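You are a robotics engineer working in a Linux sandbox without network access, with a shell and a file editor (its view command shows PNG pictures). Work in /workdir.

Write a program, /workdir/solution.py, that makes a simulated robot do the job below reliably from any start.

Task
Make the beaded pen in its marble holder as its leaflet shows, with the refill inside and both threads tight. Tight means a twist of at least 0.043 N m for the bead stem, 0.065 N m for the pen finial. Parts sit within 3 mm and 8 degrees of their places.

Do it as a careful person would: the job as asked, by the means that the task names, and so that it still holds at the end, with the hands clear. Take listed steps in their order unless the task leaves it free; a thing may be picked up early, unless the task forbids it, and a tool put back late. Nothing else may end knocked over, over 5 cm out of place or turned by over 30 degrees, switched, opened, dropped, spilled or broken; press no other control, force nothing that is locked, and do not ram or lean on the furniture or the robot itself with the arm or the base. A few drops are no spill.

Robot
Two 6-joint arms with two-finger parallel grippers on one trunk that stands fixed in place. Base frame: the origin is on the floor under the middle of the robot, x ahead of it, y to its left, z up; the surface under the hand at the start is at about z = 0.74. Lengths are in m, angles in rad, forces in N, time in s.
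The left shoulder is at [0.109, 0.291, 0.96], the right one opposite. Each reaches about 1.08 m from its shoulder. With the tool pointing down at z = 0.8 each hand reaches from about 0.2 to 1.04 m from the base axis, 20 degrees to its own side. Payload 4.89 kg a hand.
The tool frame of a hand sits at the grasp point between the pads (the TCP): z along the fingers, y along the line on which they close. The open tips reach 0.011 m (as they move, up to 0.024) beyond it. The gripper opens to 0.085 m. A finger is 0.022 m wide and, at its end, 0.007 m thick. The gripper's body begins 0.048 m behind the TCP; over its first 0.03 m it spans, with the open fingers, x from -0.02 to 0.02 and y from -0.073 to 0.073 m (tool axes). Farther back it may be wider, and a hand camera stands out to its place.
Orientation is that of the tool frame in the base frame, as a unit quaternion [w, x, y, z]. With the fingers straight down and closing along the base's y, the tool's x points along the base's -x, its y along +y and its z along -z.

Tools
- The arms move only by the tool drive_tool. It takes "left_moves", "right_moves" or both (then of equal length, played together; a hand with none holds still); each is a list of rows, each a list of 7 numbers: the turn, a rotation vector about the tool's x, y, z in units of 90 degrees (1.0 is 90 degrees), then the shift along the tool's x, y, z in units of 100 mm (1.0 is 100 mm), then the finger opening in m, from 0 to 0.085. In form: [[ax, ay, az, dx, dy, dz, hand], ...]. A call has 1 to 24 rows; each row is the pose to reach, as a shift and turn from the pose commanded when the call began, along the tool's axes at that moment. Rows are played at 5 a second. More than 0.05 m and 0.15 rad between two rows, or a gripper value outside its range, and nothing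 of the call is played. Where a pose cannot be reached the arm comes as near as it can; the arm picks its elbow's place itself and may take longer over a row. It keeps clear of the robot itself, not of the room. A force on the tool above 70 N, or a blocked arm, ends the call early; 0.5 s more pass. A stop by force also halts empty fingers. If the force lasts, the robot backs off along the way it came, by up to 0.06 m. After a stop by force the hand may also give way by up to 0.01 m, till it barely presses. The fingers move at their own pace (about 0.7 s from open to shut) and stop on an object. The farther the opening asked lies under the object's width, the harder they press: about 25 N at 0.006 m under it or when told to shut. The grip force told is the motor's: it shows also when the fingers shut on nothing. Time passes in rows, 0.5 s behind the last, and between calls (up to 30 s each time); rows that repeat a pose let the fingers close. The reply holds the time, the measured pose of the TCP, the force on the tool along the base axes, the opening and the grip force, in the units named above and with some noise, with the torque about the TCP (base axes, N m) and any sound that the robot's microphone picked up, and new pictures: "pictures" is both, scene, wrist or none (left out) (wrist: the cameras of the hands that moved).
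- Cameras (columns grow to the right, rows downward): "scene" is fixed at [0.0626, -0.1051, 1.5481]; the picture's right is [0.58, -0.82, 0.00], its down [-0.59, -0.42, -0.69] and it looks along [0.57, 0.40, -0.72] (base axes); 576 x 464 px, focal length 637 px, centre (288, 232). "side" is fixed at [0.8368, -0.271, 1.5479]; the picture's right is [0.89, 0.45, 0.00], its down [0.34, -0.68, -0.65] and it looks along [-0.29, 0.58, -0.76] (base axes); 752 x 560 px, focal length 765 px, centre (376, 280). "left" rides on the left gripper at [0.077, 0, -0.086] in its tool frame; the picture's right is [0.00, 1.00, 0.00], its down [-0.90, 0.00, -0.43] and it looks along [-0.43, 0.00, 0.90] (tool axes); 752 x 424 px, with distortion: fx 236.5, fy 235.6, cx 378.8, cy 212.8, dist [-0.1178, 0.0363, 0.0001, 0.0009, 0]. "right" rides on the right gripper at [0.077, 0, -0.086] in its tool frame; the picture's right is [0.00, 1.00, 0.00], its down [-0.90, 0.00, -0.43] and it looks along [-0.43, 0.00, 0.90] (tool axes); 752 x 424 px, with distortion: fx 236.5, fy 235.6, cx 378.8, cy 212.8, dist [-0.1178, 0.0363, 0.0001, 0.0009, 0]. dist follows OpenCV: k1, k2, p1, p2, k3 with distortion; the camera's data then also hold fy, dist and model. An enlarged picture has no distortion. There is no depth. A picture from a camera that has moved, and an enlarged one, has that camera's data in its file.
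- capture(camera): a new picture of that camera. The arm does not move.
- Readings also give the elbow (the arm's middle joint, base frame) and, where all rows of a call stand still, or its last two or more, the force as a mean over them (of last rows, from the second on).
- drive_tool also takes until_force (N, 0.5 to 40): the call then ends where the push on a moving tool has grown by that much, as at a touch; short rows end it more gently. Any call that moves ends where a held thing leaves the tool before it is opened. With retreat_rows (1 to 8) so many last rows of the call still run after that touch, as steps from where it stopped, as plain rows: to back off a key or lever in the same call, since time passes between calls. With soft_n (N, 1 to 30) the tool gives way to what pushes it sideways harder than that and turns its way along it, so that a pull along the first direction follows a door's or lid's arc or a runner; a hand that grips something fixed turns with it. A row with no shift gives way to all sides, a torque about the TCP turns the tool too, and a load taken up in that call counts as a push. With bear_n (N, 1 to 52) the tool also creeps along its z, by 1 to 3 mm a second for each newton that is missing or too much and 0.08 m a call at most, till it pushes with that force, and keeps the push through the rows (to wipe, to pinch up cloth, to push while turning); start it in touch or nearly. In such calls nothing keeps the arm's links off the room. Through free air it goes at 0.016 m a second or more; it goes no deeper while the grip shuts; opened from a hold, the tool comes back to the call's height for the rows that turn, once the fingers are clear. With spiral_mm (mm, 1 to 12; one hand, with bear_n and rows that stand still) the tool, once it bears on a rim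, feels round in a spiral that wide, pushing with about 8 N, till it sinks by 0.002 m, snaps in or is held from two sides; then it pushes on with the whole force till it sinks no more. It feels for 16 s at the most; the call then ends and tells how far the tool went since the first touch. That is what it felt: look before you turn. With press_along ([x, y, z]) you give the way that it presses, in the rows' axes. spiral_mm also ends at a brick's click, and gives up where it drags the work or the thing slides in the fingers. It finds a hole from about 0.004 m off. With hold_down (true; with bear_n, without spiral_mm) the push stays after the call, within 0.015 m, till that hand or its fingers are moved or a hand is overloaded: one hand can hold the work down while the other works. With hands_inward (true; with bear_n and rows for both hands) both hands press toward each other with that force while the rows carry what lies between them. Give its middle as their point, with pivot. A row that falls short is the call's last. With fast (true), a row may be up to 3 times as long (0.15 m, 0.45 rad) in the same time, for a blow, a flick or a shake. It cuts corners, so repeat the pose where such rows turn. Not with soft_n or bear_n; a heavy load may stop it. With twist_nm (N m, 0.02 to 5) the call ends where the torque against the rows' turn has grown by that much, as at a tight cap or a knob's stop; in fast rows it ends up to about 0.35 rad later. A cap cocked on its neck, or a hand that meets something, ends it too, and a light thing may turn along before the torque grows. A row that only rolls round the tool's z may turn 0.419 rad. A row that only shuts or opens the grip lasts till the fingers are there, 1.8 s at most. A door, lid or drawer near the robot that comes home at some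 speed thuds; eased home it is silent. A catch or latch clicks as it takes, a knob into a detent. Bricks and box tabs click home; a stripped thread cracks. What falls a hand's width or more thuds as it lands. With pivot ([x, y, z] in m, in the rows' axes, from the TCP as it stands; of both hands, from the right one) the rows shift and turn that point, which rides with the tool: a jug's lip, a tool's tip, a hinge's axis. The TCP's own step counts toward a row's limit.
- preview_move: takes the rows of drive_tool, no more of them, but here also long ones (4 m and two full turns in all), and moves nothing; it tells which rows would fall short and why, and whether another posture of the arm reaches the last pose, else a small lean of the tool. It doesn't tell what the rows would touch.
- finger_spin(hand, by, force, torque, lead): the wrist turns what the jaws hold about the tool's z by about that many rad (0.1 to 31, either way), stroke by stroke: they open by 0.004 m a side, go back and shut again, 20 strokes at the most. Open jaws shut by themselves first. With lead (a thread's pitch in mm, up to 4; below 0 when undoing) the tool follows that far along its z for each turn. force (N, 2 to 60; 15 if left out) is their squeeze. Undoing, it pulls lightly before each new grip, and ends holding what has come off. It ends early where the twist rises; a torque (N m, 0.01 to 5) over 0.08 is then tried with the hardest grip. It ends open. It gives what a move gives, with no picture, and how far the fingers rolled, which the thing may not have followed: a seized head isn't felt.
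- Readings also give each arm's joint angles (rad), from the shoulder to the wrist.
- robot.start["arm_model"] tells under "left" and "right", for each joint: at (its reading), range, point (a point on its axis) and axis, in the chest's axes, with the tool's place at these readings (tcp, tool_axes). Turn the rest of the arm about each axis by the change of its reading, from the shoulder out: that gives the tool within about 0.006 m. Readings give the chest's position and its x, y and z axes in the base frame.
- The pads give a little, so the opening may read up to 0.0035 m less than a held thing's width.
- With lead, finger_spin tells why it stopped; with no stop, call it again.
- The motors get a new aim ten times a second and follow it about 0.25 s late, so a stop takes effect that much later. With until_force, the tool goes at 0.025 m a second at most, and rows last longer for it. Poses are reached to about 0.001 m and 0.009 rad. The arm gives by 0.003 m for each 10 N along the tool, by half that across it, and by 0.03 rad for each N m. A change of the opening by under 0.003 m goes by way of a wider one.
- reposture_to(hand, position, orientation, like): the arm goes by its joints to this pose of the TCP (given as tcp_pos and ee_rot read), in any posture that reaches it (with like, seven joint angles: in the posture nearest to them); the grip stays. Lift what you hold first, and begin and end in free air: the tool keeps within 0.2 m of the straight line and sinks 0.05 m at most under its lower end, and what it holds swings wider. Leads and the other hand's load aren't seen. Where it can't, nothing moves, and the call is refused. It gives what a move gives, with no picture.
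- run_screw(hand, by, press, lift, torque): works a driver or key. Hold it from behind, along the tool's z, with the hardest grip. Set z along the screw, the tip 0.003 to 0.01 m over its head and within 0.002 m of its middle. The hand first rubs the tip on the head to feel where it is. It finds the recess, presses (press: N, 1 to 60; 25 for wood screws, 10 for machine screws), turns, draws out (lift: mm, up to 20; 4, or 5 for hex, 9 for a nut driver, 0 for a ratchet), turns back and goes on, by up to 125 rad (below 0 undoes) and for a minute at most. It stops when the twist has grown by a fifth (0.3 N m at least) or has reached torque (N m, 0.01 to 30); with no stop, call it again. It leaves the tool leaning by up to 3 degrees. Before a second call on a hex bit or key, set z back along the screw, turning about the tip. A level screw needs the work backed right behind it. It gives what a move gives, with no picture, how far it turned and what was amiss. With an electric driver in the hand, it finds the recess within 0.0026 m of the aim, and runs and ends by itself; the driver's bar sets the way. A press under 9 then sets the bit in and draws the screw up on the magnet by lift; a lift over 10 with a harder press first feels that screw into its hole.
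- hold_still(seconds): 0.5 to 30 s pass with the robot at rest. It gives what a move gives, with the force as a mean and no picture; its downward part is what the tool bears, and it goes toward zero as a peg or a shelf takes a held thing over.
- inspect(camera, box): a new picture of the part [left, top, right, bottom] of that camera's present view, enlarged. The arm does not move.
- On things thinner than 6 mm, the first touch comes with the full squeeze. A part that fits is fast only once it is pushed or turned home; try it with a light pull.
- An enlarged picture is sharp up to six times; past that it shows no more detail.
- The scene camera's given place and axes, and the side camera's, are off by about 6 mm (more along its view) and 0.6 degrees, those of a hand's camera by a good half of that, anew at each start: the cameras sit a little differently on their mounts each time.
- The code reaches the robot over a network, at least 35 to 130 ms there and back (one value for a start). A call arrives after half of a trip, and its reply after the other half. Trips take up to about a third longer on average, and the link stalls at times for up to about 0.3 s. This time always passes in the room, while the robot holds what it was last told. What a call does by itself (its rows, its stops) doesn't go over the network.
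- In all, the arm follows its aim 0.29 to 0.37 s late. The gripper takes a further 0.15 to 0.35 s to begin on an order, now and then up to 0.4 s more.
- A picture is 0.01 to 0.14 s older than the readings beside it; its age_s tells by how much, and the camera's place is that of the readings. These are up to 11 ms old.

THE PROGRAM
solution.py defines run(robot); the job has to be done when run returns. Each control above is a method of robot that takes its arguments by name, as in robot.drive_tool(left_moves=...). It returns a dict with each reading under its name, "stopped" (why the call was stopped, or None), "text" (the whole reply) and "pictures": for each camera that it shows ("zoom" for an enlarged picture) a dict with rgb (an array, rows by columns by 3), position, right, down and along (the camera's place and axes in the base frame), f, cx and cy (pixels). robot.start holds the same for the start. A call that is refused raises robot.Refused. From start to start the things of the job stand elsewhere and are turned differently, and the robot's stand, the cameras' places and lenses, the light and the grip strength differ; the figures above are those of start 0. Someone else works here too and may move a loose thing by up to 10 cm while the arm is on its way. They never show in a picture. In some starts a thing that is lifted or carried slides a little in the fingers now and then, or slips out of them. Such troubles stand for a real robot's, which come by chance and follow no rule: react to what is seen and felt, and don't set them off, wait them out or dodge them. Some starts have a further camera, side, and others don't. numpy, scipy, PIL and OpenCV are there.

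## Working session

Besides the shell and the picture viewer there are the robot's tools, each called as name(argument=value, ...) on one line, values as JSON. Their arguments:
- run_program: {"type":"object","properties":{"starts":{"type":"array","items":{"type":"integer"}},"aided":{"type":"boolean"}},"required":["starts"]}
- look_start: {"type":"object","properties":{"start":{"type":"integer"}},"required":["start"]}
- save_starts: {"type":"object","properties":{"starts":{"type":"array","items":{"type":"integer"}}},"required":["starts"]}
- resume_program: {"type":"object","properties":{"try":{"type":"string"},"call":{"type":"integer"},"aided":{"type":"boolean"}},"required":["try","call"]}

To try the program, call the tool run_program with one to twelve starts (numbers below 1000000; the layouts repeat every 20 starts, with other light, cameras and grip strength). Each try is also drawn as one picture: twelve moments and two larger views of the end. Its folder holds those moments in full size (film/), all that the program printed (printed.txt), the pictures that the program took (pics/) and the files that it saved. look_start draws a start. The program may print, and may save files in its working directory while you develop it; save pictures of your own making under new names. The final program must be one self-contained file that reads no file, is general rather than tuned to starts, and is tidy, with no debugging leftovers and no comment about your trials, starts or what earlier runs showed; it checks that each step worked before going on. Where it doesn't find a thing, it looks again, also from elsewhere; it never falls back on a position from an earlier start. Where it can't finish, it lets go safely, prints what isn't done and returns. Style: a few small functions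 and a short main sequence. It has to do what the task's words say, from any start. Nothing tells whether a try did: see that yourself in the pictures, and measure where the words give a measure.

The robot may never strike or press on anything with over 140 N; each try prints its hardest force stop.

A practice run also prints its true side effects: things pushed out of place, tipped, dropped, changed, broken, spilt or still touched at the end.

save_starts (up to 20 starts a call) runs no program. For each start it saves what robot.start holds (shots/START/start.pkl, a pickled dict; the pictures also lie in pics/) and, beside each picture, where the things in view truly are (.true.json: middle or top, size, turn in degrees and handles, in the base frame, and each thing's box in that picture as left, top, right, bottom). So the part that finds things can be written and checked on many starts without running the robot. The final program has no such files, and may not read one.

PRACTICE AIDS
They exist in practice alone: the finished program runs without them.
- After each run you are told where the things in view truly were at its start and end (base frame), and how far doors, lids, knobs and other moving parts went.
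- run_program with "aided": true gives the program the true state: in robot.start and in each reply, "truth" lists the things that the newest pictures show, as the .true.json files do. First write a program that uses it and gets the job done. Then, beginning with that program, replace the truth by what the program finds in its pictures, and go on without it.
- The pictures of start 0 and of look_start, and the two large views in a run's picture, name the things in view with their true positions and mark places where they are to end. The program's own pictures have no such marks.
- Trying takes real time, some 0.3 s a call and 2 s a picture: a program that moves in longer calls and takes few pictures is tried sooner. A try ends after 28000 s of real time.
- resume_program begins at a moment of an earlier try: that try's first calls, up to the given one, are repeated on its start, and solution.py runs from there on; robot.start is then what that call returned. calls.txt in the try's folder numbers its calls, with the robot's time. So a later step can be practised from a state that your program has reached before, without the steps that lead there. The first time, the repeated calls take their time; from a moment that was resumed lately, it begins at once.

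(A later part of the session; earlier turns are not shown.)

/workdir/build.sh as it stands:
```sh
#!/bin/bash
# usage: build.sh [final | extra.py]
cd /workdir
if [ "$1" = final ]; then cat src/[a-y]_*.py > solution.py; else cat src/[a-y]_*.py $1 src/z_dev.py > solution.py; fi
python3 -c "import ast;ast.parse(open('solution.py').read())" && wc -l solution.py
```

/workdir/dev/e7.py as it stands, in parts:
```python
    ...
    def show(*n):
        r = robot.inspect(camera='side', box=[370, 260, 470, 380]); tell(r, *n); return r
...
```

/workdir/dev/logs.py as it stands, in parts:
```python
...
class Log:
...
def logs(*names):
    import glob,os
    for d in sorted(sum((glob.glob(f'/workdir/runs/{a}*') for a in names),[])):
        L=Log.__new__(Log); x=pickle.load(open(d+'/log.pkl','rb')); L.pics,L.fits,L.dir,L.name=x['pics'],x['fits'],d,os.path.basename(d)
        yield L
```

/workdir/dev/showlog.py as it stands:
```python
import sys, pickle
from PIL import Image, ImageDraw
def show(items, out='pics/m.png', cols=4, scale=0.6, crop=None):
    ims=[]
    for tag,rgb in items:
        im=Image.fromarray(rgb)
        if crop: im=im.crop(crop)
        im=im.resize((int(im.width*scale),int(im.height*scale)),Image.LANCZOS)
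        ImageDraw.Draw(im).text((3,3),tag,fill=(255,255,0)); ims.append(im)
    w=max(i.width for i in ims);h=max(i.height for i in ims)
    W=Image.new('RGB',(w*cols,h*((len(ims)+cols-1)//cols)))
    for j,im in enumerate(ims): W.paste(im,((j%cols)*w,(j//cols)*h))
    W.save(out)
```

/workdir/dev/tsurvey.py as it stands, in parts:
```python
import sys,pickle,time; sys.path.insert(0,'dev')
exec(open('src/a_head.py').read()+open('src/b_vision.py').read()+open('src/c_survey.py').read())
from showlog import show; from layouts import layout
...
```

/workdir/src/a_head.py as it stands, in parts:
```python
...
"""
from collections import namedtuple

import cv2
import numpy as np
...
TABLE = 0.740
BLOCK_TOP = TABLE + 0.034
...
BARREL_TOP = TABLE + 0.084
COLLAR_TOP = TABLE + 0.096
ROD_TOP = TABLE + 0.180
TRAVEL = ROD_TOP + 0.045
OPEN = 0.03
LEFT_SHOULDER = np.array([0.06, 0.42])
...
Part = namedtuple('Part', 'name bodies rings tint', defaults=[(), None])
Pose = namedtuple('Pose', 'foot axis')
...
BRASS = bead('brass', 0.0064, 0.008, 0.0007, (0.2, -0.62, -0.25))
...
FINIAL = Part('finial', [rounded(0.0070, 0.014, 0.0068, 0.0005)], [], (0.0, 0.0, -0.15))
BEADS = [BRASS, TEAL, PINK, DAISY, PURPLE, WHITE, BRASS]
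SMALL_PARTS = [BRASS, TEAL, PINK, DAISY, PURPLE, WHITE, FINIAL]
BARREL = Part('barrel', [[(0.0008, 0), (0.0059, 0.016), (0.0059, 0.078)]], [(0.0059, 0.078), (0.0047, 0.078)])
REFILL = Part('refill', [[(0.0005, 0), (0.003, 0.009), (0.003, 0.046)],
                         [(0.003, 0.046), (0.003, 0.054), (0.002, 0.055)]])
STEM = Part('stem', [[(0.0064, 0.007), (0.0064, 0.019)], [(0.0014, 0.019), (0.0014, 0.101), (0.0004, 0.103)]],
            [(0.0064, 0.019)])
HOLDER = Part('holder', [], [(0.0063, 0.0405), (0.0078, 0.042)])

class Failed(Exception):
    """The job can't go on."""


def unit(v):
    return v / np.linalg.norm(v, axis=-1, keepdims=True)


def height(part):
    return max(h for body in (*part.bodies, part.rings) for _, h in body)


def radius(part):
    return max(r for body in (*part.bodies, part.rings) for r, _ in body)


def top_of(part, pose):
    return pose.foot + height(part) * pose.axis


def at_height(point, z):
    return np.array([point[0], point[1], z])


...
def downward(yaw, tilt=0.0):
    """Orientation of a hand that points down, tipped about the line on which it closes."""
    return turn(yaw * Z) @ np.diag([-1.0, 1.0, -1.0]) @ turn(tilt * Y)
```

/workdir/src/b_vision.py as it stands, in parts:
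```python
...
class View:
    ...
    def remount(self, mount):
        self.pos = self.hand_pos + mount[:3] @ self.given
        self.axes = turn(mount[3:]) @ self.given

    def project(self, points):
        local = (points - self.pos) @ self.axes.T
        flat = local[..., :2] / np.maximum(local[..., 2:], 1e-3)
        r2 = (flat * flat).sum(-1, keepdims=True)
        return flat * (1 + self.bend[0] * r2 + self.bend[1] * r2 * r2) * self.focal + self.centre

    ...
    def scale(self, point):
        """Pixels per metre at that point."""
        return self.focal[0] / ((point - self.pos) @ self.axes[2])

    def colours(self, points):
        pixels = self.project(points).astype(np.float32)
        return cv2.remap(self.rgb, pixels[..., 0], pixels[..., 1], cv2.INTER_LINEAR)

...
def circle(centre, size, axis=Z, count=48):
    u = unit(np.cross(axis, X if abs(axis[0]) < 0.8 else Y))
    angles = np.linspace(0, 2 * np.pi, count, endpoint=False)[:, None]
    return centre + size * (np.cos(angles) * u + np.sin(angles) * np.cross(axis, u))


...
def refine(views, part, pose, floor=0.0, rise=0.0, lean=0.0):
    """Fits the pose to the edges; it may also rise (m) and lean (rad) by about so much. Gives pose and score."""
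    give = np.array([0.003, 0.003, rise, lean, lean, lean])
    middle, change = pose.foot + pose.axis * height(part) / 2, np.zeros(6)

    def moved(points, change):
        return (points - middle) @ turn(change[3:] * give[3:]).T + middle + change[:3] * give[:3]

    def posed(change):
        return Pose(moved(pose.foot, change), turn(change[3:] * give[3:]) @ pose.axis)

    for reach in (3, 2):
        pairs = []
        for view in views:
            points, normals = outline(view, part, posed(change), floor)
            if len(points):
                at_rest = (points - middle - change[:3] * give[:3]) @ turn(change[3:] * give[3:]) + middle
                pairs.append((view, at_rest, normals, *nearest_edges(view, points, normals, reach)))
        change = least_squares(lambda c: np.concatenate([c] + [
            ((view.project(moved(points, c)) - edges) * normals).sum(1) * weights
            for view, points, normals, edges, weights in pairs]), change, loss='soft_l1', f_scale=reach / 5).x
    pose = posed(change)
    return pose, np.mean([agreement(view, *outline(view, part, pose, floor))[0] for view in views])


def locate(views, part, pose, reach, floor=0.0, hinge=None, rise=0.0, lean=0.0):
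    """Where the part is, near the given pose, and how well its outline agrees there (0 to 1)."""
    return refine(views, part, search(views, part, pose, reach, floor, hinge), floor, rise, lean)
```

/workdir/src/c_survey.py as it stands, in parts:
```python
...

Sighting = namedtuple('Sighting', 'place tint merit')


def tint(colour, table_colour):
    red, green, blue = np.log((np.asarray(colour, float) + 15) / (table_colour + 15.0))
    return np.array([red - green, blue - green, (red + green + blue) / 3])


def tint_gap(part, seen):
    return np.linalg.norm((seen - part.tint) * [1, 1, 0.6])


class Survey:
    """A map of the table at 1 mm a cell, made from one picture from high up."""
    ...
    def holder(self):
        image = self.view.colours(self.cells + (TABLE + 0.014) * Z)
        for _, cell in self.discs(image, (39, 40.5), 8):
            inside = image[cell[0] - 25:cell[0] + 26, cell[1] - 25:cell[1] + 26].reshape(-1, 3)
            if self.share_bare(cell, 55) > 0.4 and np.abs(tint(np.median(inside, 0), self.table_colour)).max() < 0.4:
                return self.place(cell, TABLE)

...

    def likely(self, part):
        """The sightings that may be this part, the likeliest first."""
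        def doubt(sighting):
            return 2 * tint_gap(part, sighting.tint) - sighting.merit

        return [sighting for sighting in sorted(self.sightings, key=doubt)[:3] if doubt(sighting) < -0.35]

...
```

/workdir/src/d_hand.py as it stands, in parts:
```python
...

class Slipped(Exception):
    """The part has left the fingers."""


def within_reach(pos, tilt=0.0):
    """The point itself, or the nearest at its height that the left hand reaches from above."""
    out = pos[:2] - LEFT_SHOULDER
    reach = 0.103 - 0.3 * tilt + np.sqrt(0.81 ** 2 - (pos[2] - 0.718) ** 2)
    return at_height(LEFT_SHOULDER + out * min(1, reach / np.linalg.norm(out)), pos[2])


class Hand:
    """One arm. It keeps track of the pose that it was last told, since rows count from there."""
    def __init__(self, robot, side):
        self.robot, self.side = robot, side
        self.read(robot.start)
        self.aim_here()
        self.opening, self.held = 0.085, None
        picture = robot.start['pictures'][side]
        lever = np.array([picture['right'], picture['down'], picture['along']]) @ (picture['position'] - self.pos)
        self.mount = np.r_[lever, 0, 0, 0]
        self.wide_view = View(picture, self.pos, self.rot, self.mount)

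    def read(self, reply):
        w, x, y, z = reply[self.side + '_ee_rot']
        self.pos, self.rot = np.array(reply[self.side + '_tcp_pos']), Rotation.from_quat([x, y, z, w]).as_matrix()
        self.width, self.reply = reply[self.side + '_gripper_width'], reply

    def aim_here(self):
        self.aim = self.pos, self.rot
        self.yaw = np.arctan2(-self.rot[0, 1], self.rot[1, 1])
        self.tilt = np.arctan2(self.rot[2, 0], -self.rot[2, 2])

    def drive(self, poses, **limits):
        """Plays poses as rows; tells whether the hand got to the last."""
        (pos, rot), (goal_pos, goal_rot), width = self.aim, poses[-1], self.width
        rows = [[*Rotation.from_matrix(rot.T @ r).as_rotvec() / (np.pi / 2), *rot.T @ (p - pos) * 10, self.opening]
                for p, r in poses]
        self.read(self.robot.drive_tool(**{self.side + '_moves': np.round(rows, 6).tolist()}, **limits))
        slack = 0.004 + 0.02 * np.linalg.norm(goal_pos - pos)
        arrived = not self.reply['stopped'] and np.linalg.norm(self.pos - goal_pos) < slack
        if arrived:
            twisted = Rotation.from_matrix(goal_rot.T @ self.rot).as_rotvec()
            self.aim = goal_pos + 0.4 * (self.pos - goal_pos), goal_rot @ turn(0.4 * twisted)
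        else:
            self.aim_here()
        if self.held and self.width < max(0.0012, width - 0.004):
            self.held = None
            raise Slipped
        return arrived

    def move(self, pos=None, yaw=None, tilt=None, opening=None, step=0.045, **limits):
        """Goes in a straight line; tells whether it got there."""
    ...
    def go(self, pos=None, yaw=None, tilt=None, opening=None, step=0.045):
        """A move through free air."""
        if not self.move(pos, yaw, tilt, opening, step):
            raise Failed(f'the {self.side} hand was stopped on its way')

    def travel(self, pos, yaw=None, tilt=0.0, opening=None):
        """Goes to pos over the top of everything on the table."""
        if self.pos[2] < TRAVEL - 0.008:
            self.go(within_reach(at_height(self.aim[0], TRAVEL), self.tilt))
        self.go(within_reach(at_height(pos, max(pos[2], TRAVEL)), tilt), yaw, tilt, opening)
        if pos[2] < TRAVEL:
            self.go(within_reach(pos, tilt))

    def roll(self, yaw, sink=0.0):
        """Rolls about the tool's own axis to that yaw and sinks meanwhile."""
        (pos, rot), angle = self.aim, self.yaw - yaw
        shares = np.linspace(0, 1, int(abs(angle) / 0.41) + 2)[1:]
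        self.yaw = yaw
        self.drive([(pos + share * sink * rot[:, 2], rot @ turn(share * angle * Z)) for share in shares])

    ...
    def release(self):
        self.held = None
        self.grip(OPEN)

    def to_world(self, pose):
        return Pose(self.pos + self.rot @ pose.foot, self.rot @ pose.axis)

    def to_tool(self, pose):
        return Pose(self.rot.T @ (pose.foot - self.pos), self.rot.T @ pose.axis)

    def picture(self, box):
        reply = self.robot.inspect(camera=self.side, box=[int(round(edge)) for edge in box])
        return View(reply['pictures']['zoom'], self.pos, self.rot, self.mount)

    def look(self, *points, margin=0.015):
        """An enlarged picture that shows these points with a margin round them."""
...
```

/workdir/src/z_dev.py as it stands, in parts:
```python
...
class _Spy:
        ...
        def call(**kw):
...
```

```bash
cd /workdir; cp -r src dev/src_v1; python3 - <<'EOF'
import re
def sub(path, old, new):
    s=open(path).read(); assert s.count(old)==1, (path, old, s.count(old)); open(path,'w').write(s.replace(old,new))
a='src/a_head.py'
sub(a,"from collections import namedtuple\n","from collections import namedtuple\nfrom contextlib import suppress\n")
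sub(a,'''class Failed(Exception):
    """The job can't go on."""
''','''class Failed(Exception):
    """A step has gone wrong."""


class Slipped(Failed):
    """The part has left the fingers."""
''')
sub(a,'''def at_height(point, z):''','''def middle_of(part, pose):
    return pose.foot + height(part) / 2 * pose.axis


def at_height(point, z):''')
sub('src/b_vision.py',"middle, change = pose.foot + pose.axis * height(part) / 2, np.zeros(6)","middle, change = middle_of(part, pose), np.zeros(6)")

c='src/c_survey.py'
sub(c,"Sighting = namedtuple('Sighting', 'place tint merit')\n","Sighting = namedtuple('Sighting', 'place tint merit')\nGrip = namedtuple('Grip', 'yaw tilt offset', defaults=[0.0, 0.0])\n")
s=open(c).read()
s=s[:s.index("    def likely(self, part):")]+'''    def likely(self, part, attempt):
        """The sightings that may be this part, the likeliest first; the later the attempt, the more."""
        def doubt(sighting):
            return 2 * tint_gap(part, sighting.tint) - sighting.merit

        count, limit = ((1, -0.35), (2, -0.35), (4, 0.3))[min(attempt, 2)]
        return [sighting for sighting in sorted(self.sightings, key=doubt)[:count] if doubt(sighting) < limit]

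    def strike_off(self, sighting):
        self.sightings = [other for other in self.sightings if other is not sighting]

    def things(self, size, place, nearest, farthest):
        """The cells that lie deeper than size within something, between these distances from the place."""
        cells = self.cells[::2, ::2, :2][self.depth[::2, ::2] > size]
        away = np.linalg.norm(cells - place[:2], axis=-1)
        return cells[(nearest < away) & (away < farthest)]

    def room(self, place, grips, pen):
        """For each grip at that place, the room round fingers, gripper and camera; 1 is plenty."""
        low = np.r_[self.things(0.005, place, 0.014, 0.07), [pen[:2]]]
        tall = np.r_[self.things(0.045, place, 0, 0.16), [pen[:2]]]
        fingers = [(x, y, 0) for x in (-0.011, 0, 0.011) for y in (-0.028, -0.018, 0, 0.018, 0.028)]
        gripper = [(x, y, -0.08) for x in (-0.02, 0.02) for y in np.linspace(-0.07, 0.07, 9)]
        camera = [(x, y, -0.11) for x in np.linspace(0.03, 0.1, 5) for y in (-0.025, 0, 0.025)]

        def gap(shape, grip, things):
            points = place + (np.array(shape) - grip.offset * X) @ downward(grip.yaw, grip.tilt).T
            return cdist(points[:, :2], things).min()

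        return np.array([min(gap(fingers, grip, low) / 0.012, gap(gripper + camera, grip, tall) / 0.04, 1)
                         for grip in grips])

    def free_place(self, near, back):
        """A bare place near the given one, with bare table behind it in the direction back."""
        things, steps = self.things(0.003, near, 0, 0.5), np.linspace(-0.05, 0.05, 7)

        def merit(place):
            strip = place + np.array([[0], [0.05], [0.1]]) * back
            return min(cdist(strip[:, :2], things).min(), 0.06) - 0.1 * np.linalg.norm(place - near)

        return max((near + [dx, dy, 0] for dx in steps for dy in steps), key=merit)


'''
open(c,'w').write(s)

d='src/d_hand.py'
sub(d,'''class Slipped(Exception):
    """The part has left the fingers."""


def within_reach(pos, tilt=0.0):
    """The point itself, or the nearest at its height that the left hand reaches from above."""
    out = pos[:2] - LEFT_SHOULDER
    reach = 0.103 - 0.3 * tilt + np.sqrt(0.81 ** 2 - (pos[2] - 0.718) ** 2)
    return at_height(LEFT_SHOULDER + out * min(1, reach / np.linalg.norm(out)), pos[2])
''','''def within_reach(pos, yaw=0.0, tilt=0.0):
    """The point itself, or the nearest at its height that the left hand reaches when turned so."""
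    wrist = pos[:2] - 0.3 * downward(yaw, tilt)[:2, 2] - LEFT_SHOULDER
    reach = 0.103 + np.sqrt(0.81 ** 2 - (pos[2] - 0.718) ** 2)
    return at_height(pos[:2] - wrist * max(0, 1 - reach / np.linalg.norm(wrist)), pos[2])
''')
sub(d,"        self.opening, self.held = 0.085, None\n","        self.opening, self.held, self.taken_at = 0.085, None, None\n")
sub(d,"            raise Slipped\n","            raise Slipped('it slipped out of the fingers')\n")
sub(d,'''    def travel(self, pos, yaw=None, tilt=0.0, opening=None):
        """Goes to pos over the top of everything on the table."""
        if self.pos[2] < TRAVEL - 0.008:
            self.go(within_reach(at_height(self.aim[0], TRAVEL), self.tilt))
        self.go(within_reach(at_height(pos, max(pos[2], TRAVEL)), tilt), yaw, tilt, opening)
        if pos[2] < TRAVEL:
            self.go(within_reach(pos, tilt))
''','''    def rise(self):
        if self.pos[2] < TRAVEL - 0.008:
            self.go(within_reach(at_height(self.aim[0], TRAVEL), self.yaw, self.tilt), step=0.035)

    def travel(self, pos, yaw, tilt=0.0, opening=None):
        """Goes to pos over the top of everything on the table."""
        self.rise()
        self.go(within_reach(at_height(pos, max(pos[2], TRAVEL)), yaw, tilt), yaw, tilt, opening)
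        if pos[2] < TRAVEL:
            self.go(within_reach(pos, yaw, tilt))

    def set_down(self, pos, yaw, tilt):
        """Lowers what it holds till the TCP is at pos or something touches, lets go and rises."""
        self.travel(pos + 0.045 * Z, yaw, tilt)
        if self.move(pos + 0.006 * Z, step=0.005, until_force=3):
            self.move(pos + 0.0005 * Z, step=0.001, until_force=2)
        self.release()
        self.rise()
''')
EOF
cat > src/e_job.py <<'EOF'
# ---------------------------------------------------------------- getting ready

class Bench:
    """The two hands, and what is known of the table and of the pen so far."""

    def __init__(self, robot):
        self.robot, self.left, self.right = robot, Hand(robot, 'left'), Hand(robot, 'right')
        self.survey = self.holder = None
        self.stack = []


def look_over_table(bench, attempt):
    """Maps the table from high up, from another place at each attempt."""
    middle = np.array([0.70, 0.27, 0]) if bench.holder is None else bench.holder
    dx, dy = [(0.03, 0.02), (0.08, 0.14), (-0.05, -0.08), (-0.08, 0.14), (0.08, -0.08)][attempt % 5]
    bench.left.travel(at_height(middle + [dx, dy, 0], TABLE + 0.37), 0.0, 0.22)
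    bench.survey = Survey(bench.left.picture([141, 0, 611, 240]))


def find_holder(bench):
    for attempt in range(5):
        look_over_table(bench, attempt)
        place = bench.survey.holder()
        if place is not None:
            bench.left.travel(at_height(place, TRAVEL), 0.0)
            view = bench.left.look(at_height(place, HOLDER_TOP), margin=0.022)
            pose, score = locate([view], HOLDER, Pose(place, Z), 0.012)
            if score > 0.4:
                bench.holder = pose.foot
                return
    raise Failed('the holder is not found')


def fit_mount(views, mount, holder):
    """The camera's mount and the holder's place on which all views of the bore agree."""
    spread = np.array([0.003, 0.003, 0.007, 0.006, 0.006, 0.006])

    def assume(x):
        for view in views:
            view.remount(mount + x[:6] * spread)
        return holder + np.r_[x[6:], 0] * 1e-3

    def misses(x, pixels):
        bore = at_height(assume(x), HOLDER_TOP)
        return np.concatenate([x[:6]] + [(view.project(bore) - pixel) / view.scale(bore) / 2e-4
                                         for view, pixel in zip(views, pixels)])

    x = np.zeros(8)
    for _ in range(2):
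        poses, scores = zip(*(locate([view], HOLDER, Pose(assume(x), Z), 0.008) for view in views))
        fit = least_squares(misses, x, args=[[view.project(top_of(HOLDER, pose)) for view, pose in zip(views, poses)]])
        x = fit.x
    if min(scores) < 0.4 or np.abs(fit.fun[6:]).max() > 5:
        raise Failed('the views of the holder do not agree')
    return mount + x[:6] * spread, assume(x)


def get_ready(bench, part):
    """Finds the holder, and with it how the left camera truly sits on its mount."""
    hand, views = bench.left, []
    park_right_hand(bench)
    find_holder(bench)
    for side, z, yaw in ((0, TRAVEL, 0), (0.14, TRAVEL, 0), (-0.12, TRAVEL, 0), (0, TRAVEL, 1.6),
                         (0, BARREL_TOP, 1.6), (0, BARREL_TOP, 0), (0, BARREL_TOP, -1.6)):
        hand.go(within_reach(at_height(bench.holder + side * Y, z)), yaw, opening=OPEN)
        views.append(hand.look(bench.holder + height(part) * Z, margin=0.018))
    hand.mount, bench.holder = fit_mount(views, hand.mount, bench.holder)
    look_over_table(bench, 0)


# ---------------------------------------------------------------- fetching parts

FINGER = 0.024
TIPPING_YAW, TIPPING_TILT = -2.4, 1.1


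def sight(hand, part, pose, reach, floor=0.0):
    """Looks for a part near that pose; gives the view, the pose found and its score."""
    view = hand.look(at_height(pose.foot, max(floor, TABLE)), top_of(part, pose), margin=0.012 + reach)
    return view, *locate([view], part, pose, reach, floor)


def take(hand, part, pose, grip, look_z, grip_z, floor=0.0):
    """Comes down to look_z, finds the part anew, grips it with the fingertips at grip_z and lifts it clear."""
    def place(z):
        tips = at_height(middle_of(part, pose), z + 0.011 * abs(grip.tilt)) - grip.offset * downward(grip.yaw)[:, 0]
        return tips - FINGER * downward(grip.yaw, grip.tilt)[:, 2]

    if not hand.move(place(look_z), until_force=4):
        return False
    _, pose, score = sight(hand, part, pose, 0.005, floor)
    if score < 0.5 or not hand.move(place(grip_z), step=0.008, until_force=4):
        return False
    hand.grip(0.0)
    if hand.width < 0.0015:
        hand.release()
        return False
    held = hand.to_tool(pose)
    hand.held = Pose(held.foot * [1, 0, 1], unit(held.axis * [1, 0, 1]))
    hand.taken_at = hand.aim[0], grip.yaw, grip.tilt
    hand.go(hand.aim[0] + 0.035 * Z, step=0.012)
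    return True


def fetch_from_block(bench, part):
    hand = bench.left
    slot, foot, grip_z = {'stem': (-1, 0.027, 0.096), 'refill': (0, 0.010, 0.049), 'barrel': (1, 0.004, 0.062)}[part.name]
    for attempt in range(6):
        if attempt:
            look_over_table(bench, attempt - 1)
        block = bench.survey.block()
        if block:
            middle, row = block
            place = at_height(middle + 0.045 * slot * row, TABLE + foot)
            grip = Grip(np.arctan2(row[1], row[0]) - np.copysign(0.4, row[1]))
            hand.travel(at_height(place, TABLE + 0.168), grip.yaw, opening=OPEN)
            _, pose, score = sight(hand, part, Pose(place, Z), 0.014, BLOCK_TOP)
            if score > 0.5 and take(hand, part, pose, grip, TABLE + grip_z, TABLE + grip_z, BLOCK_TOP):
                return
    raise Failed('it is not found in the block')


def colour_of(view, part, pose):
    """The colour of a small part's upper side."""
    if pose.axis[2] > 0.5:
        points = circle(top_of(part, pose) - 0.1 * height(part) * pose.axis, 0.68 * radius(part), pose.axis)
    else:
        points = circle(middle_of(part, pose) + 0.9 * radius(part) * Z, 0.003)
    return np.median(view.colours(points[None])[0], 0)


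def sight_on_table(hand, part, place):
    """The pose of a small part near that place, standing or lying; None if it isn't there."""
    view, pose, score = sight(hand, part, Pose(place, Z), 0.014)
    if score < 0.8:
        middle = at_height(pose.foot, TABLE + radius(part))
        lying, lying_score = max((locate([view], part, Pose(middle - height(part) / 2 * axis, axis), 0.007)
                                  for axis in circle(0, 1, count=24)), key=lambda found: found[1])
        if lying_score > score + 0.05:
            pose, score = lying, lying_score
    table_colour = np.median(view.colours(circle(at_height(pose.foot, TABLE), 0.02)[None])[0], 0)
    seen = tint(colour_of(view, part, pose), table_colour)
    if score > 0.5 and tint_gap(part, seen) < 0.45 and min(SMALL_PARTS, key=lambda other: tint_gap(other, seen)) is part:
        return pose


def plain(pose, grip):
    return pose.axis[2] > 0.5 and not grip.tilt and not grip.offset


def tippable(part, pose, grip):
    """Whether a lying part in this grip comes upright when the hand tips back."""
    top_ahead = pose.axis @ downward(grip.yaw)[:, 0]
    return grip.offset < 0 and (top_ahead if part is FINIAL else abs(top_ahead)) > 0.9


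def best_grip(bench, part, pose):
    """The grip with most room; one that needs no second picking up is preferred."""
    heading = np.arctan2(pose.axis[1], pose.axis[0])
    yaws = np.linspace(-2.4, 2.4, 33) if pose.axis[2] > 0.5 else heading + np.pi / 2 * np.arange(-3, 4)
    grips = [Grip(yaw, tilt, offset) for yaw in yaws if abs(yaw) < 2.45
             for tilt in (0.0, -0.3) for offset in (0.0, -0.005, 0.005)]
    liking = [0.4 * (plain(pose, grip) or tippable(part, pose, grip)) - 0.05 * abs(grip.yaw) + 0.2 * grip.tilt
              for grip in grips]
    return grips[np.argmax(bench.survey.room(middle_of(part, pose), grips, bench.holder) + liking)]


def set_aside(bench, upright):
    """Sets the held part down on a free place, as it is or tipped so that it falls upright."""
    pos, _, tilt = bench.left.taken_at
    near = np.array([max(bench.holder[0] - 0.08, 0.52), bench.holder[1] - 0.14, TABLE])
    place = bench.survey.free_place(near, -downward(TIPPING_YAW)[:, 0])
    if upright:
        bench.left.set_down(place + 0.0215 * Z, TIPPING_YAW, TIPPING_TILT)
    else:
        bench.left.set_down(at_height(place, pos[2]), TIPPING_YAW + np.pi / 2, tilt)


def take_from_table(bench, part, place):
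    """Takes a small part; tells whether it is in the hand now, upright and in a plain grip."""
    hand = bench.left
    hand.travel(at_height(place, TRAVEL), best_grip(bench, part, Pose(place, Z)).yaw, opening=OPEN)
    pose = sight_on_table(hand, part, place)
    if pose is None:
        return False
    grip = best_grip(bench, part, pose)
    if not plain(pose, grip) or abs(grip.yaw - hand.yaw) > 0.1:
        hand.travel(at_height(pose.foot - FINGER * downward(grip.yaw, grip.tilt)[:, 2], TRAVEL), grip.yaw, grip.tilt)
    if take(hand, part, pose, grip._replace(yaw=hand.yaw), TABLE + 0.026, TABLE + 0.002) and not plain(pose, grip):
        set_aside(bench, tippable(part, pose, grip))
    return bool(hand.held)


def fetch_from_table(bench, part):
    for attempt in range(8):
        if attempt:
            look_over_table(bench, attempt - 1)
        for sighting in bench.survey.likely(part, attempt):
            if take_from_table(bench, part, sighting.place):
                return bench.survey.strike_off(sighting)
    raise Failed('it is not found on the table')


# ---------------------------------------------------------------- putting parts on

def raised(part, by):
    return Part(part.name, [[(r, h + by) for r, h in body] for body in part.bodies], [(r, h + by) for r, h in part.rings])


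def stack_top(bench):
    return COLLAR_TOP + sum(height(part) for part in bench.stack)


def pen_model(bench):
    """The bare rod and what it rises from, over a foot on the table."""
    top = stack_top(bench) - TABLE
    below = bench.stack[-1] if bench.stack else Part('collar', STEM.bodies[:1], STEM.rings)
    below = raised(below, top - height(below))
    rod = [(0.0014, top), (0.0014, ROD_TOP - TABLE - 0.002), (0.0004, ROD_TOP - TABLE)]
    return Part('pen', below.bodies + [rod], below.rings)


STANDING_BARREL = raised(BARREL, BARREL_TOP - TABLE - height(BARREL))


def sight_target(bench, target, yaws, gap):
    """Hovers with the held part over the target, and finds the target's top and axis from each of the yaws."""
    hand = bench.left
    for attempt in range(3):
        if attempt:
            find_holder(bench)
        top, views = bench.holder + height(target) * Z, []
        hand.travel(top + (gap + hand.held.foot[2]) * Z, yaws[0])
        for yaw in yaws:
            if yaw != hand.yaw:
                hand.roll(yaw)
            lowest = at_height(top, stack_top(bench) - 0.012 if target.name == 'pen' else top[2] - 0.01)
            views.append(hand.look(lowest, top, margin=0.016))
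        if target is HOLDER:
            pose, score = locate(views, target, Pose(bench.holder, Z), 0.006)
        else:
            pose, score = locate(views, target, Pose(bench.holder, Z), 0.008 if target.name == 'pen' else 0.004,
                                 HOLDER_TOP, PEN_HINGE, lean=0.01)
        if score > 0.35:
            top = top_of(target, pose)
            return Pose(top, Z if target is HOLDER else unit(top - at_height(bench.holder, PEN_HINGE)))
    raise Failed(f'the {target.name} is not found')


def sight_held(hand, part):
    """Finds how the part sits in the fingers. If it seems nearer to the camera, it has slid down them."""
    held, ahead = hand.to_world(hand.held), hand.rot[:, 0]
    view = hand.look(held.foot, top_of(part, held), margin=0.013)
    pose, _ = locate([view], part, held, 0.004, lean=0.005)
    shift = (middle_of(part, pose) - middle_of(part, held)) @ ahead
    if shift > 0.001:
        ray = middle_of(part, pose) - view.pos
        pose, _ = refine([view], part, Pose(pose.foot - ray * shift / (ray @ ahead), pose.axis), lean=0.005)
    if shift > -0.0012:
        hand.held = hand.to_tool(pose)


def lower_into(hand, mouth, depth, force):
    """Lowers the held part's foot along the mouth's axis, by that depth at most; gives how deep it went."""
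    hanging = downward(hand.yaw, hand.tilt) @ hand.held.foot
    for _ in range(3):
        hand.go(mouth.foot + 0.003 * mouth.axis - hanging, step=0.015)
        if np.linalg.norm(np.cross(hand.to_world(hand.held).foot - mouth.foot, mouth.axis)) < 0.0007:
            break
    hand.move(mouth.foot - depth * mouth.axis - hanging, step=0.004, until_force=force)
    return (mouth.foot - hand.to_world(hand.held).foot) @ mouth.axis


def bring(bench, part, target, yaws, gap, depth, enough, force):
    """Sets the held part into or onto the target, trying anew while it stops short of enough depth."""
    for _ in range(4):
        mouth = sight_target(bench, target, yaws, gap)
        sight_held(bench.left, part)
        reached = lower_into(bench.left, mouth, depth, force)
        if reached > enough:
            return mouth
        bench.left.go(bench.left.aim[0] + (max(reached, 0) + gap) * Z, step=0.01)
    raise Failed(f'it does not fit the {target.name}')


def bring_and_let_go(bench, *way):
    """A part that slips on the way may still fall into place, so that is left to the look that follows."""
    with suppress(Slipped):
        bring(bench, *way)
    bench.left.release()
    bench.left.rise()


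def views_of_pen(bench, part, back=0.0):
    """Views of a part of the standing pen from two sides in turn, each with the pose found and its score."""
    hand, top = bench.left, bench.holder + height(part) * Z
    lowest = at_height(top, max(HOLDER_TOP, TABLE + min(h for _, h in part.bodies[0])))
    for yaw in (hand.yaw, hand.yaw - np.copysign(1.2, hand.yaw)):
        hand.travel(at_height(top, TRAVEL) - back * downward(yaw)[:, 0], yaw)
        view = hand.look(top, lowest, margin=0.016)
        yield view, *locate([view], part, Pose(bench.holder, Z), 0.007, HOLDER_TOP, PEN_HINGE, lean=0.01)


def stand_barrel(bench, part):
    fetch_from_block(bench, part)
    bring_and_let_go(bench, part, HOLDER, [bench.left.yaw], 0.02, 0.039, 0.022, 8)
    if not any(score > 0.6 for _, _, score in views_of_pen(bench, STANDING_BARREL)):
        raise Failed('it is not seen in the holder')


def shows_refill(bench, view, barrel):
    """Whether the refill's blue end is seen down the barrel's mouth."""
    inside = np.stack([circle(top_of(STANDING_BARREL, barrel) - 0.01 * Z, size) for size in (0.001, 0.002, 0.003, 0.004)])
    blues = [tint(colour, bench.survey.table_colour) @ [-1, 1, 0] for colour in view.colours(inside).reshape(-1, 3)]
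    return np.percentile(blues, 90) > 0.3


def drop_in_refill(bench, part):
    hand = bench.left
    fetch_from_block(bench, part)
    bring_and_let_go(bench, part, STANDING_BARREL, [hand.yaw], 0.02, hand.held.foot[2] - 0.026, 0.025, 3)
    if not any(shows_refill(bench, view, pose) for view, pose, _ in views_of_pen(bench, STANDING_BARREL, 0.045)):
        raise Failed('it is not seen in the barrel')


def shows_bead(bench, part, view, pose):
    """Whether the top of the stack has this bead's colour, and not that of the bead before."""
    seated = Pose(pose.foot + (stack_top(bench) - TABLE) * pose.axis, pose.axis)
    seen = tint(colour_of(view, part, seated), np.median(view.rgb.reshape(-1, 3), 0))
    return tint_gap(part, seen) < min([0.45] + [tint_gap(before, seen) for before in bench.stack[-1:]])


def thread_bead(bench, part):
    hand, seat = bench.left, stack_top(bench)
    fetch_from_table(bench, part)
    first, depth = np.clip(hand.yaw, -1.3, 1.3), min(ROD_TOP - seat - 0.001, hand.held.foot[2] + 0.042)
    bring_and_let_go(bench, part, pen_model(bench), [first, first - np.copysign(1.4, first)], 0.019, depth, 0.007, 3)
    if not any(score > 0.45 and shows_bead(bench, part, view, pose)
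               for view, pose, score in views_of_pen(bench, raised(part, seat - TABLE))):
        raise Failed('it is not seen on the stem')
    bench.stack.append(part)


# ---------------------------------------------------------------- the threads

PARK, PARK_YAW, LEVEL = np.array([0.56, -0.22, 1.0]), 0.35 - np.pi, np.pi / 2 - 0.2


def park_right_hand(bench):
    """Turns the right hand level, out of the left one's way."""
    hand = bench.right
    x, y, z, w = Rotation.from_matrix(downward(PARK_YAW, LEVEL)).as_quat().tolist()
    hand.read(bench.robot.reposture_to(hand='right', position=PARK.tolist(), orientation=[w, x, y, z],
                                       like=[0.05, 0.1, 0, 2.2, 0.5, -1.4, 0]))
    hand.aim_here()


def heading_to_pen(bench):
    """The direction from the right shoulder to the pen."""
    return np.arctan2(bench.holder[1] + LEFT_SHOULDER[1], bench.holder[0] - LEFT_SHOULDER[0])


def hold_barrel(bench):
    hand, yaw = bench.right, heading_to_pen(bench) - np.pi
    ahead = downward(yaw, LEVEL)[:, 2]
    grip = at_height(bench.holder, TABLE + 0.063) - 0.01 * ahead
    hand.go(grip - 0.1 * ahead + 0.04 * Z, yaw, opening=0.04)
    hand.go(grip - 0.045 * ahead)
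    if not hand.move(grip, step=0.01, until_force=4):
        raise Failed('the right hand does not get round the barrel')
    hand.go(grip)
    hand.grip(0.0)
    if not 0.008 < hand.width < 0.014:
        raise Failed('the right hand does not hold the barrel')


def free_barrel(bench):
    hand = bench.right
    hand.grip(0.04)
    hand.go(hand.aim[0] - 0.07 * hand.rot[:, 2], step=0.02)
    hand.go(PARK, PARK_YAW)


def start_thread(bench, part, target, yaws, gap, enough):
    """Has the right hand hold the barrel, and sets the held part on its thread."""
    sight_target(bench, target, yaws[:1], gap)
    hold_barrel(bench)
    return bring(bench, part, target, yaws, gap, 0.006, enough, 3)


def run_down(hand, turns, pitch, squeeze, slid=0.0):
    """Spins the held part down its thread, stroke by stroke, and ends with the fingers open."""
    width, hand.held = hand.width, None
    for stroke in range(int(np.ceil(turns * 2 * np.pi / 5))):
        if stroke:
            hand.roll(2.5, sink=slid * (stroke == 1))
        hand.grip(max(0.0, width - squeeze))
        hand.roll(-2.5, sink=pitch * 5 / (2 * np.pi))
        hand.grip(width + 0.008)


def twist(bench):
    """The torque on the pen's threads, as both wrists felt it at the left hand's last call."""
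    reply = bench.left.reply
    left, right = (reply[hand.side + '_ft_torque'][2] - np.cross(bench.holder - hand.pos, reply[hand.side + '_force'])[2]
                   for hand in (bench.left, bench.right))
    return (left - right) / 2


def tighten(bench, point, step, needed):
    """Grips and turns about the upright through point, step by step, till the twist is surely over the needed one."""
    hand = bench.left
    first_yaw, opening, lever = hand.yaw, hand.opening, hand.aim[1].T @ (point - hand.aim[0])

    def swing(yaw):
        hand.move(point - downward(yaw, hand.tilt) @ lever, yaw)

    for _ in range(8):
        hand.grip(0.0)
        if hand.width < 0.008:
            raise Slipped('it is not on its thread')
        felt = [0.0] * 12
        for _ in range(36):
            swing(hand.yaw - step * (felt[-1] < needed + 0.04))
            felt.append(twist(bench))
            if len(felt) > 14 and any(np.mean(felt[-n:]) > needed + 0.052 / np.sqrt(n) for n in (3, 6, 12)):
                return
        hand.grip(opening)
        for yaw in np.linspace(hand.yaw, first_yaw, 4)[1:]:
            swing(yaw)
    raise Failed('it does not get tight')


def screw_in_stem(bench, part):
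    hand = bench.left
    fetch_from_block(bench, part)
    mouth = start_thread(bench, part, STANDING_BARREL, [heading_to_pen(bench) + 1.5], 0.025, 0.002)
    run_down(hand, 3.9, 0.0008, 0.006)
    collar, yaw = at_height(mouth.foot, COLLAR_TOP - 0.0055), heading_to_pen(bench) - 1.2
    grip = collar - 0.017 * downward(yaw, -0.5)[:, 2]
    hand.travel(grip + 0.03 * Z, yaw, -0.5, opening=0.024)
    hand.move(grip, step=0.008, until_force=3)
    hand.go(grip)
    tighten(bench, collar, 0.05, 0.043)
    hand.grip(0.024)
    hand.rise()
    free_barrel(bench)


def screw_on_finial(bench, part):
    """Screws the finial on, and leaves the pen upright in its holder."""
    hand = bench.left
    fetch_from_table(bench, part)
    mouth = start_thread(bench, part, pen_model(bench), [1.0, 2.4], 0.019, 0.0007)
    run_down(hand, 7.1, 0.00065, 0.003, slid=np.clip(hand.held.foot[2] - FINGER - 0.002, 0, 0.005))
    hand.roll(0.0)
    tighten(bench, at_height(mouth.foot, ROD_TOP), 0.035, 0.065)
    hand.grip(OPEN)
    hand.grip(0.012)
    free_barrel(bench)
    upright = at_height(bench.holder, hand.aim[0][2])
    upright = upright + 0.0015 * unit(upright - hand.pos)
    for _ in range(2):
        hand.go(upright)
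    hand.release()
    hand.go(at_height(upright, TRAVEL + 0.01), step=0.03)


# ---------------------------------------------------------------- the job

def let_go(bench):
    """Puts back what the left hand still holds, and takes both hands clear."""
    hand, troubles = bench.left, (Failed, bench.robot.Refused)
    with suppress(*troubles):
        if hand.held:
            hand.set_down(*hand.taken_at)
    with suppress(*troubles):
        hand.release()
        hand.rise()
    with suppress(*troubles):
        if np.linalg.norm(bench.right.pos - bench.left.pos) < 1 and bench.right.pos[2] < ROD_TOP:
            free_barrel(bench)


def do(bench, step, part):
    """Tries a step a few times, looking anew after each mishap; tells whether it is done."""
    for attempt in range(4):
        try:
            if attempt:
                find_holder(bench)
            step(bench, part)
            return True
        except (Failed, bench.robot.Refused) as error:
            print(f'Trouble with the {part.name}: {error}.')
            let_go(bench)
    return False


def run(robot):
    bench = Bench(robot)
    steps = [(get_ready, HOLDER), (stand_barrel, BARREL), (drop_in_refill, REFILL), (screw_in_stem, STEM),
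             *((thread_bead, part) for part in BEADS), (screw_on_finial, FINIAL)]
    while steps and do(bench, *steps[0]):
        steps.pop(0)
    if steps:
        print('Not done, these parts are not in place:', ', '.join(part.name for _, part in steps if part is not HOLDER))
    else:
        print('The pen is made.')
EOF
sed -i 's/if np.linalg.norm(bench.right.pos - bench.left.pos) < 1 and bench.right.pos\[2\] < ROD_TOP:/if bench.right.pos[2] < ROD_TOP:/' src/e_job.py; ./build.sh; python3 --version
```

```text
1084 solution.py
Python 3.13.15
```

```bash
cd /workdir; python3 - <<'EOF'
def sub(path, old, new):
    s=open(path).read(); assert s.count(old)==1, (path, old, s.count(old)); open(path,'w').write(s.replace(old,new))
sub('src/e_job.py','''    if not plain(pose, grip) or abs(grip.yaw - hand.yaw) > 0.1:
''','''    if grip != Grip(hand.yaw):
''')
sub('src/e_job.py',"grip._replace(yaw=hand.yaw)","grip")
sub('src/c_survey.py',"for y in (-0.028, -0.018, 0, 0.018, 0.028)]","for y in (-0.028, -0.018, 0, 0.018, 0.028)] + [(0.022, 0, 0)]")
EOF
cat > dev/tgrip.py <<'EOF'
import sys; sys.path.insert(0,'/workdir/dev')
from logs import *
class B: pass
for L in logs(*sys.argv[1:]):
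    n=[i for i,p in enumerate(L.pics) if p['by']=='look_over_table' or p['by']=='g'][:2]
    n=[i for i,p in enumerate(L.pics) if len(p['truth'])>10][:2]
    v=L.view([i for i,p in enumerate(L.pics) if abs(p['pos'][2]-1.11)<0.06][1]); b=B(); b.survey=Survey(v)
    b.holder=np.array([f for f in L.fits if f['part'][0]=='holder'][-1]['out'][0])
    out=[]
    for part in SMALL_PARTS:
        for s in b.survey.likely(part,1)[:2 if part is BRASS else 1]:
            g=best_grip(b,part,Pose(s.place,Z)); out.append('%s %.1f%s %.2f'%(part.name[:3],g.yaw,'' if plain(Pose(s.place,Z),g) else '!!%s'%(g[1:],),b.survey.room(s.place,[g],b.holder)[0]))
    near = np.array([max(b.holder[0] - 0.08, 0.52), b.holder[1] - 0.14, TABLE])
    print(L.name[4:],' | '.join(out),(b.survey.free_place(near,-downward(TIPPING_YAW)[:,0])-near)[:2]*1000)
EOF
python3 dev/tgrip.py 015_start4 016 017
```

```text
start4 bra -1.8 1.00 | tea 0.0 1.00 | pin 0.9 0.65 | dai 1.0 0.36 | pur 0.5 1.00 | whi -0.9 1.00 | fin 0.0 1.00 [-33.33 -16.67]
start10 bra -2.4 0.30 | bra 2.4 0.92 | tea 0.0 0.67 | pin 1.0 0.36 | dai -1.1 0.39 | pur 1.5 0.56 | whi -1.3 0.45 | fin 1.0 1.00 [50.  0.]
start11 bra -0.3 1.00 | bra 0.0 1.00 | tea 0.0 1.00 | pin 0.1 0.38 | dai 0.5 0.34 | pur 1.0 0.26 | whi 0.0 0.75 | fin 0.5 0.60 [0. 0.]
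start2 bra 0.0 1.00 | bra 0.0 1.00 | tea 0.0 1.00 | pin 0.0 1.00 | dai 1.2 0.34 | pur 0.0 0.49 | whi -0.4 1.00 | fin -0.4 1.00 [-33.33  50.  ]
start5 bra -2.4!!(-0.3, -0.005) 0.86 | bra 0.0 1.00 | tea 1.0 0.41 | pin 1.4 0.33 | dai 0.6 0.34 | pur 1.2 0.59 | whi -1.2 0.65 | fin 1.5 1.00 [50.   16.67]
start6 bra -1.5 0.57 | bra 0.0 1.00 | tea 0.0 1.00 | pin -0.9 0.42 | dai 1.4 0.30 | pur 0.6 1.00 | whi 0.0 0.08 | fin 0.0 0.42 [-50.  50.]
start7 bra 0.0 1.00 | bra 0.0 1.00 | tea -0.9 1.00 | pin -0.9 0.45 | dai 0.6 0.34 | pur 0.0 0.42 | whi 0.1 0.46 | fin -1.2 1.00 [50. 50.]
start8 bra -1.1 1.00 | bra -0.8 1.00 | tea 0.0 1.00 | pin -0.9 0.42 | dai 1.2 0.31 | pur 1.0 0.36 | whi 0.0 0.42 | fin 0.5 0.59 [-33.33  16.67]
start9 bra 0.3 1.00 | bra 1.9 1.00 | tea 0.1 0.97 | pin 1.0 0.33 | dai 1.4 0.10 | pur -0.3 0.70 | whi 1.0 0.55 | fin 0.0 1.00 [-16.67   0.  ]
start12 bra 0.0 1.00 | bra 0.6 0.27 | tea 0.9 0.25 | pin 0.0 1.00 | dai 0.3 0.38 | pur 0.5 0.73 | whi 0.0 1.00 | fin -0.6 1.00 [-33.33  33.33]
start13 bra 0.0 1.00 | bra 0.5 0.13 | tea 0.0 1.00 | pin 0.5 0.52 | dai 1.2 0.34 | pur 0.0 1.00 | whi -2.2 0.26 | fin 0.0 1.00 [16.67  0.  ]
start14 bra 1.8 0.76 | bra 0.0 1.00 | tea -1.3 0.53 | pin -1.1 0.49 | dai 0.6 0.34 | pur -1.9 0.50 | whi -1.3 0.95 | fin 1.0 0.55 [16.67  0.  ]
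start15 bra -1.3 0.48 | bra -1.3 0.96 | tea 0.0 1.00 | pin 0.5 0.28 | dai 1.0 0.36 | pur 0.0 0.75 | whi 1.0 0.29 | fin -1.3 0.59 [-50.    33.33]
start16 bra 1.4 0.73 | bra 0.0 1.00 | tea 0.0 1.00 | pin 0.0 0.30 | dai 0.6 0.29 | pur 0.0 1.00 | whi 0.1 0.62 | fin 1.0 1.00 [-50.   0.]
start17 bra 0.0 1.00 | bra -1.5 0.49 | tea 0.0 0.53 | pin 0.8 0.58 | dai 1.2 0.31 | pur 0.1 0.35 | whi 0.1 0.50 | fin 0.0 1.00 [-50.   -33.33]
start18 bra 2.4 1.00 | bra 0.0 1.00 | tea -0.6 1.00 | pin 0.0 0.37 | dai 0.6 0.34 | pur 0.0 1.00 | whi 0.5 0.58 | fin 0.0 1.00 [-33.33  33.33]
start19 bra 1.5 1.00 | bra 1.0 0.39 | tea 0.0 1.00 | pin 0.8 0.26 | dai -1.3 0.35 | pur -1.9 0.68 | whi 0.0 0.42 | fin 0.0 0.42 [-16.67  16.67]
start20 bra -2.4 0.95 | bra 0.0 1.00 | tea -0.6 0.97 | pin -0.9 0.47 | dai -1.3 0.35 | pur -0.3 1.00 | whi -0.9 1.00 | fin 0.0 1.00 [ 0.   16.67]
start21 bra 0.0 1.00 | bra 0.0 1.00 | tea 0.0 1.00 | pin 0.0 0.75 | dai 0.5 0.32 | pur 0.1 0.54 | whi 0.8 0.74 | fin -1.1 1.00 [-16.67  33.33]
start22 bra 0.0 1.00 | bra 0.0 1.00 | tea 0.0 1.00 | pin 0.5 0.73 | dai 1.2 0.31 | pur -0.1 0.61 | whi -0.1 0.52 | fin -0.1 0.52 [-33.33  50.  ]
start23 bra 0.0 1.00 | bra 0.0 1.00 | tea 0.0 1.00 | pin -2.2 0.33 | dai 0.0 0.42 | pur 0.0 1.00 | whi 0.3 0.38 | fin 0.0 1.00 [16.67  0.  ]
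```

```bash
cd /workdir; cat > dev/thover.py <<'EOF'
import sys; sys.path.insert(0,'/workdir/dev')
from logs import *
P={p.name:p for p in SMALL_PARTS}
res={}
bar=[];ref=[];emp=[]
for L in logs(*sys.argv[1:]):
    for k,f in enumerate(L.fits):
        name=f['part'][0]
        if name in P and f['reach']==0.014 and f['score']>0.5:
            v=L.view(f['views'][0]); part=P[name]; pose=Pose(*f['out'])
            if not any(name.split()[0] in t['name'] and np.linalg.norm(t['centre'][:2]-pose.foot[:2])<0.004 for t in v.truth): continue
            t0=time.time()
            ls=0
            if part is FINIAL or k%3==0:
                middle = at_height(pose.foot, TABLE + radius(part))
                ls=max(locate([v], part, Pose(middle - height(part) / 2 * axis, axis), 0.007)[1] for axis in circle(0, 1, count=24))
            tc=np.median(v.colours(circle(at_height(pose.foot, TABLE), 0.02)[None])[0], 0)
            seen=tint(colour_of(v,part,pose),tc)
            res.setdefault(name,[]).append((f['score'],ls-f['score'] if ls else np.nan,tint_gap(part,seen),min(tint_gap(o,seen) for o in SMALL_PARTS if o is not part)-tint_gap(part,seen),time.time()-t0))
        if name=='barrel' and f['by']=='shows_on_pen': bar.append(f['score'])
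    holder=np.array([f for f in L.fits if f['part'][0]=='holder'][-1]['out'][0])
    v=L.view(2); emp.append(locate([v], STANDING_BARREL, Pose(holder, Z), 0.007, HOLDER_TOP, PEN_HINGE, lean=0.01)[1])
    for i,p in enumerate(L.pics):
        if p['by']=='drop_in_refill':
            v=L.view(i); pose,s=locate([v], STANDING_BARREL, Pose(holder, Z), 0.007, HOLDER_TOP, PEN_HINGE, lean=0.01)
            inside = np.stack([circle(top_of(STANDING_BARREL, pose) - 0.01 * Z, size) for size in (0.001, 0.002, 0.003, 0.004)])
            ref.append((s,np.percentile([tint(c,np.median(v.rgb.reshape(-1,3),0))@[-1,1,0] for c in v.colours(inside).reshape(-1,3)],90)))
for n,r in res.items():
    r=np.array(r); print(n,len(r),'min',np.nanmin(r,0),'max',np.nanmax(r,0))
print(np.sort([r[1] for r in res['finial']]))
print('barrel',np.sort(bar),'empty',np.sort(emp)); print('refill',np.array(ref).T)
EOF
time python3 dev/thover.py 016 017
```

```text
brass bead 38 min [ 0.91 -0.21  0.11  0.53  0.  ] max [ 0.93 -0.15  0.22  0.65  3.67]
teal bead 20 min [ 0.87 -0.21  0.1   0.66  0.  ] max [ 0.9  -0.14  0.16  0.68  4.55]
pink bead 20 min [ 0.87 -0.2   0.07  0.54  0.  ] max [ 0.92 -0.2   0.13  0.58  2.03]
daisy bead 20 min [ 0.83 -0.14  0.06  0.42  0.  ] max [ 0.9  -0.08  0.13  0.42  3.44]
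purple bead 21 min [ 0.86 -0.21  0.05  0.51  0.  ] max [ 0.91 -0.16  0.09  0.57  3.36]
white bead 21 min [ 0.89 -0.19  0.01  0.19  0.  ] max [ 0.92 -0.19  0.04  0.25  1.6 ]
finial 17 min [ 0.57 -0.11  0.02  0.18  1.2 ] max [0.79 0.05 0.09 0.26 3.02]
[-0.11 -0.1  -0.1  -0.08 -0.07 -0.07 -0.05 -0.05 -0.03 -0.01 -0.01  0.    0.02  0.03  0.03  0.04  0.05]
barrel [0.9  0.91 0.92 0.92 0.93 0.93 0.93 0.93 0.93 0.93 0.93 0.94 0.94 0.94 0.94 0.94 0.94 0.94 0.94 0.95] empty [0.26 0.28 0.29 0.3  0.32 0.33 0.36 0.36 0.37 0.38 0.38 0.39 0.41 0.41 0.41 0.44 0.44 0.44 0.45 0.48]
refill [[0.92 0.95 0.93 0.94 0.95 0.96 0.95 0.94 0.94 0.95 0.92 0.96 0.94 0.95 0.94 0.95 0.96 0.94 0.94 0.95]
 [0.58 0.61 0.73 0.7  0.81 0.69 0.63 0.67 0.76 0.82 0.76 0.6  0.78 0.76 0.67 0.76 0.72 0.69 0.66 0.76]]
real	3m8.512s
user	2m53.372s
sys	0m4.962s
```

```bash
cd /workdir; cat > dev/tmap.py <<'EOF'
import sys; sys.path.insert(0,'/workdir/dev')
from logs import *
items=[]
for run,idx in (('017_start22',-1),('016_start10',1)):
    L=Log(run)
    n=[i for i,p in enumerate(L.pics) if abs(p['pos'][2]-1.11)<0.06]
    if idx==-1: print(n); n=n[-5]
    else: n=n[idx]
    s=Survey(L.view(n))
    im=s.image[150:750,150:750]; d=s.depth[150:750,150:750]
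    o=im.copy(); o[d>0]=(o[d>0]*0.6+[0,0,100]).astype(np.uint8); o[d>0.005]=(im[d>0.005]*0.5+[120,0,0]).astype(np.uint8)
    items+=[(run,im[::-1,::-1].copy()),('',o[::-1,::-1].copy())]
show(items,cols=2,scale=1)
EOF
python3 dev/tmap.py
```

```text
[0, 7, 24, 56, 59, 66, 67, 68, 69, 70]
```

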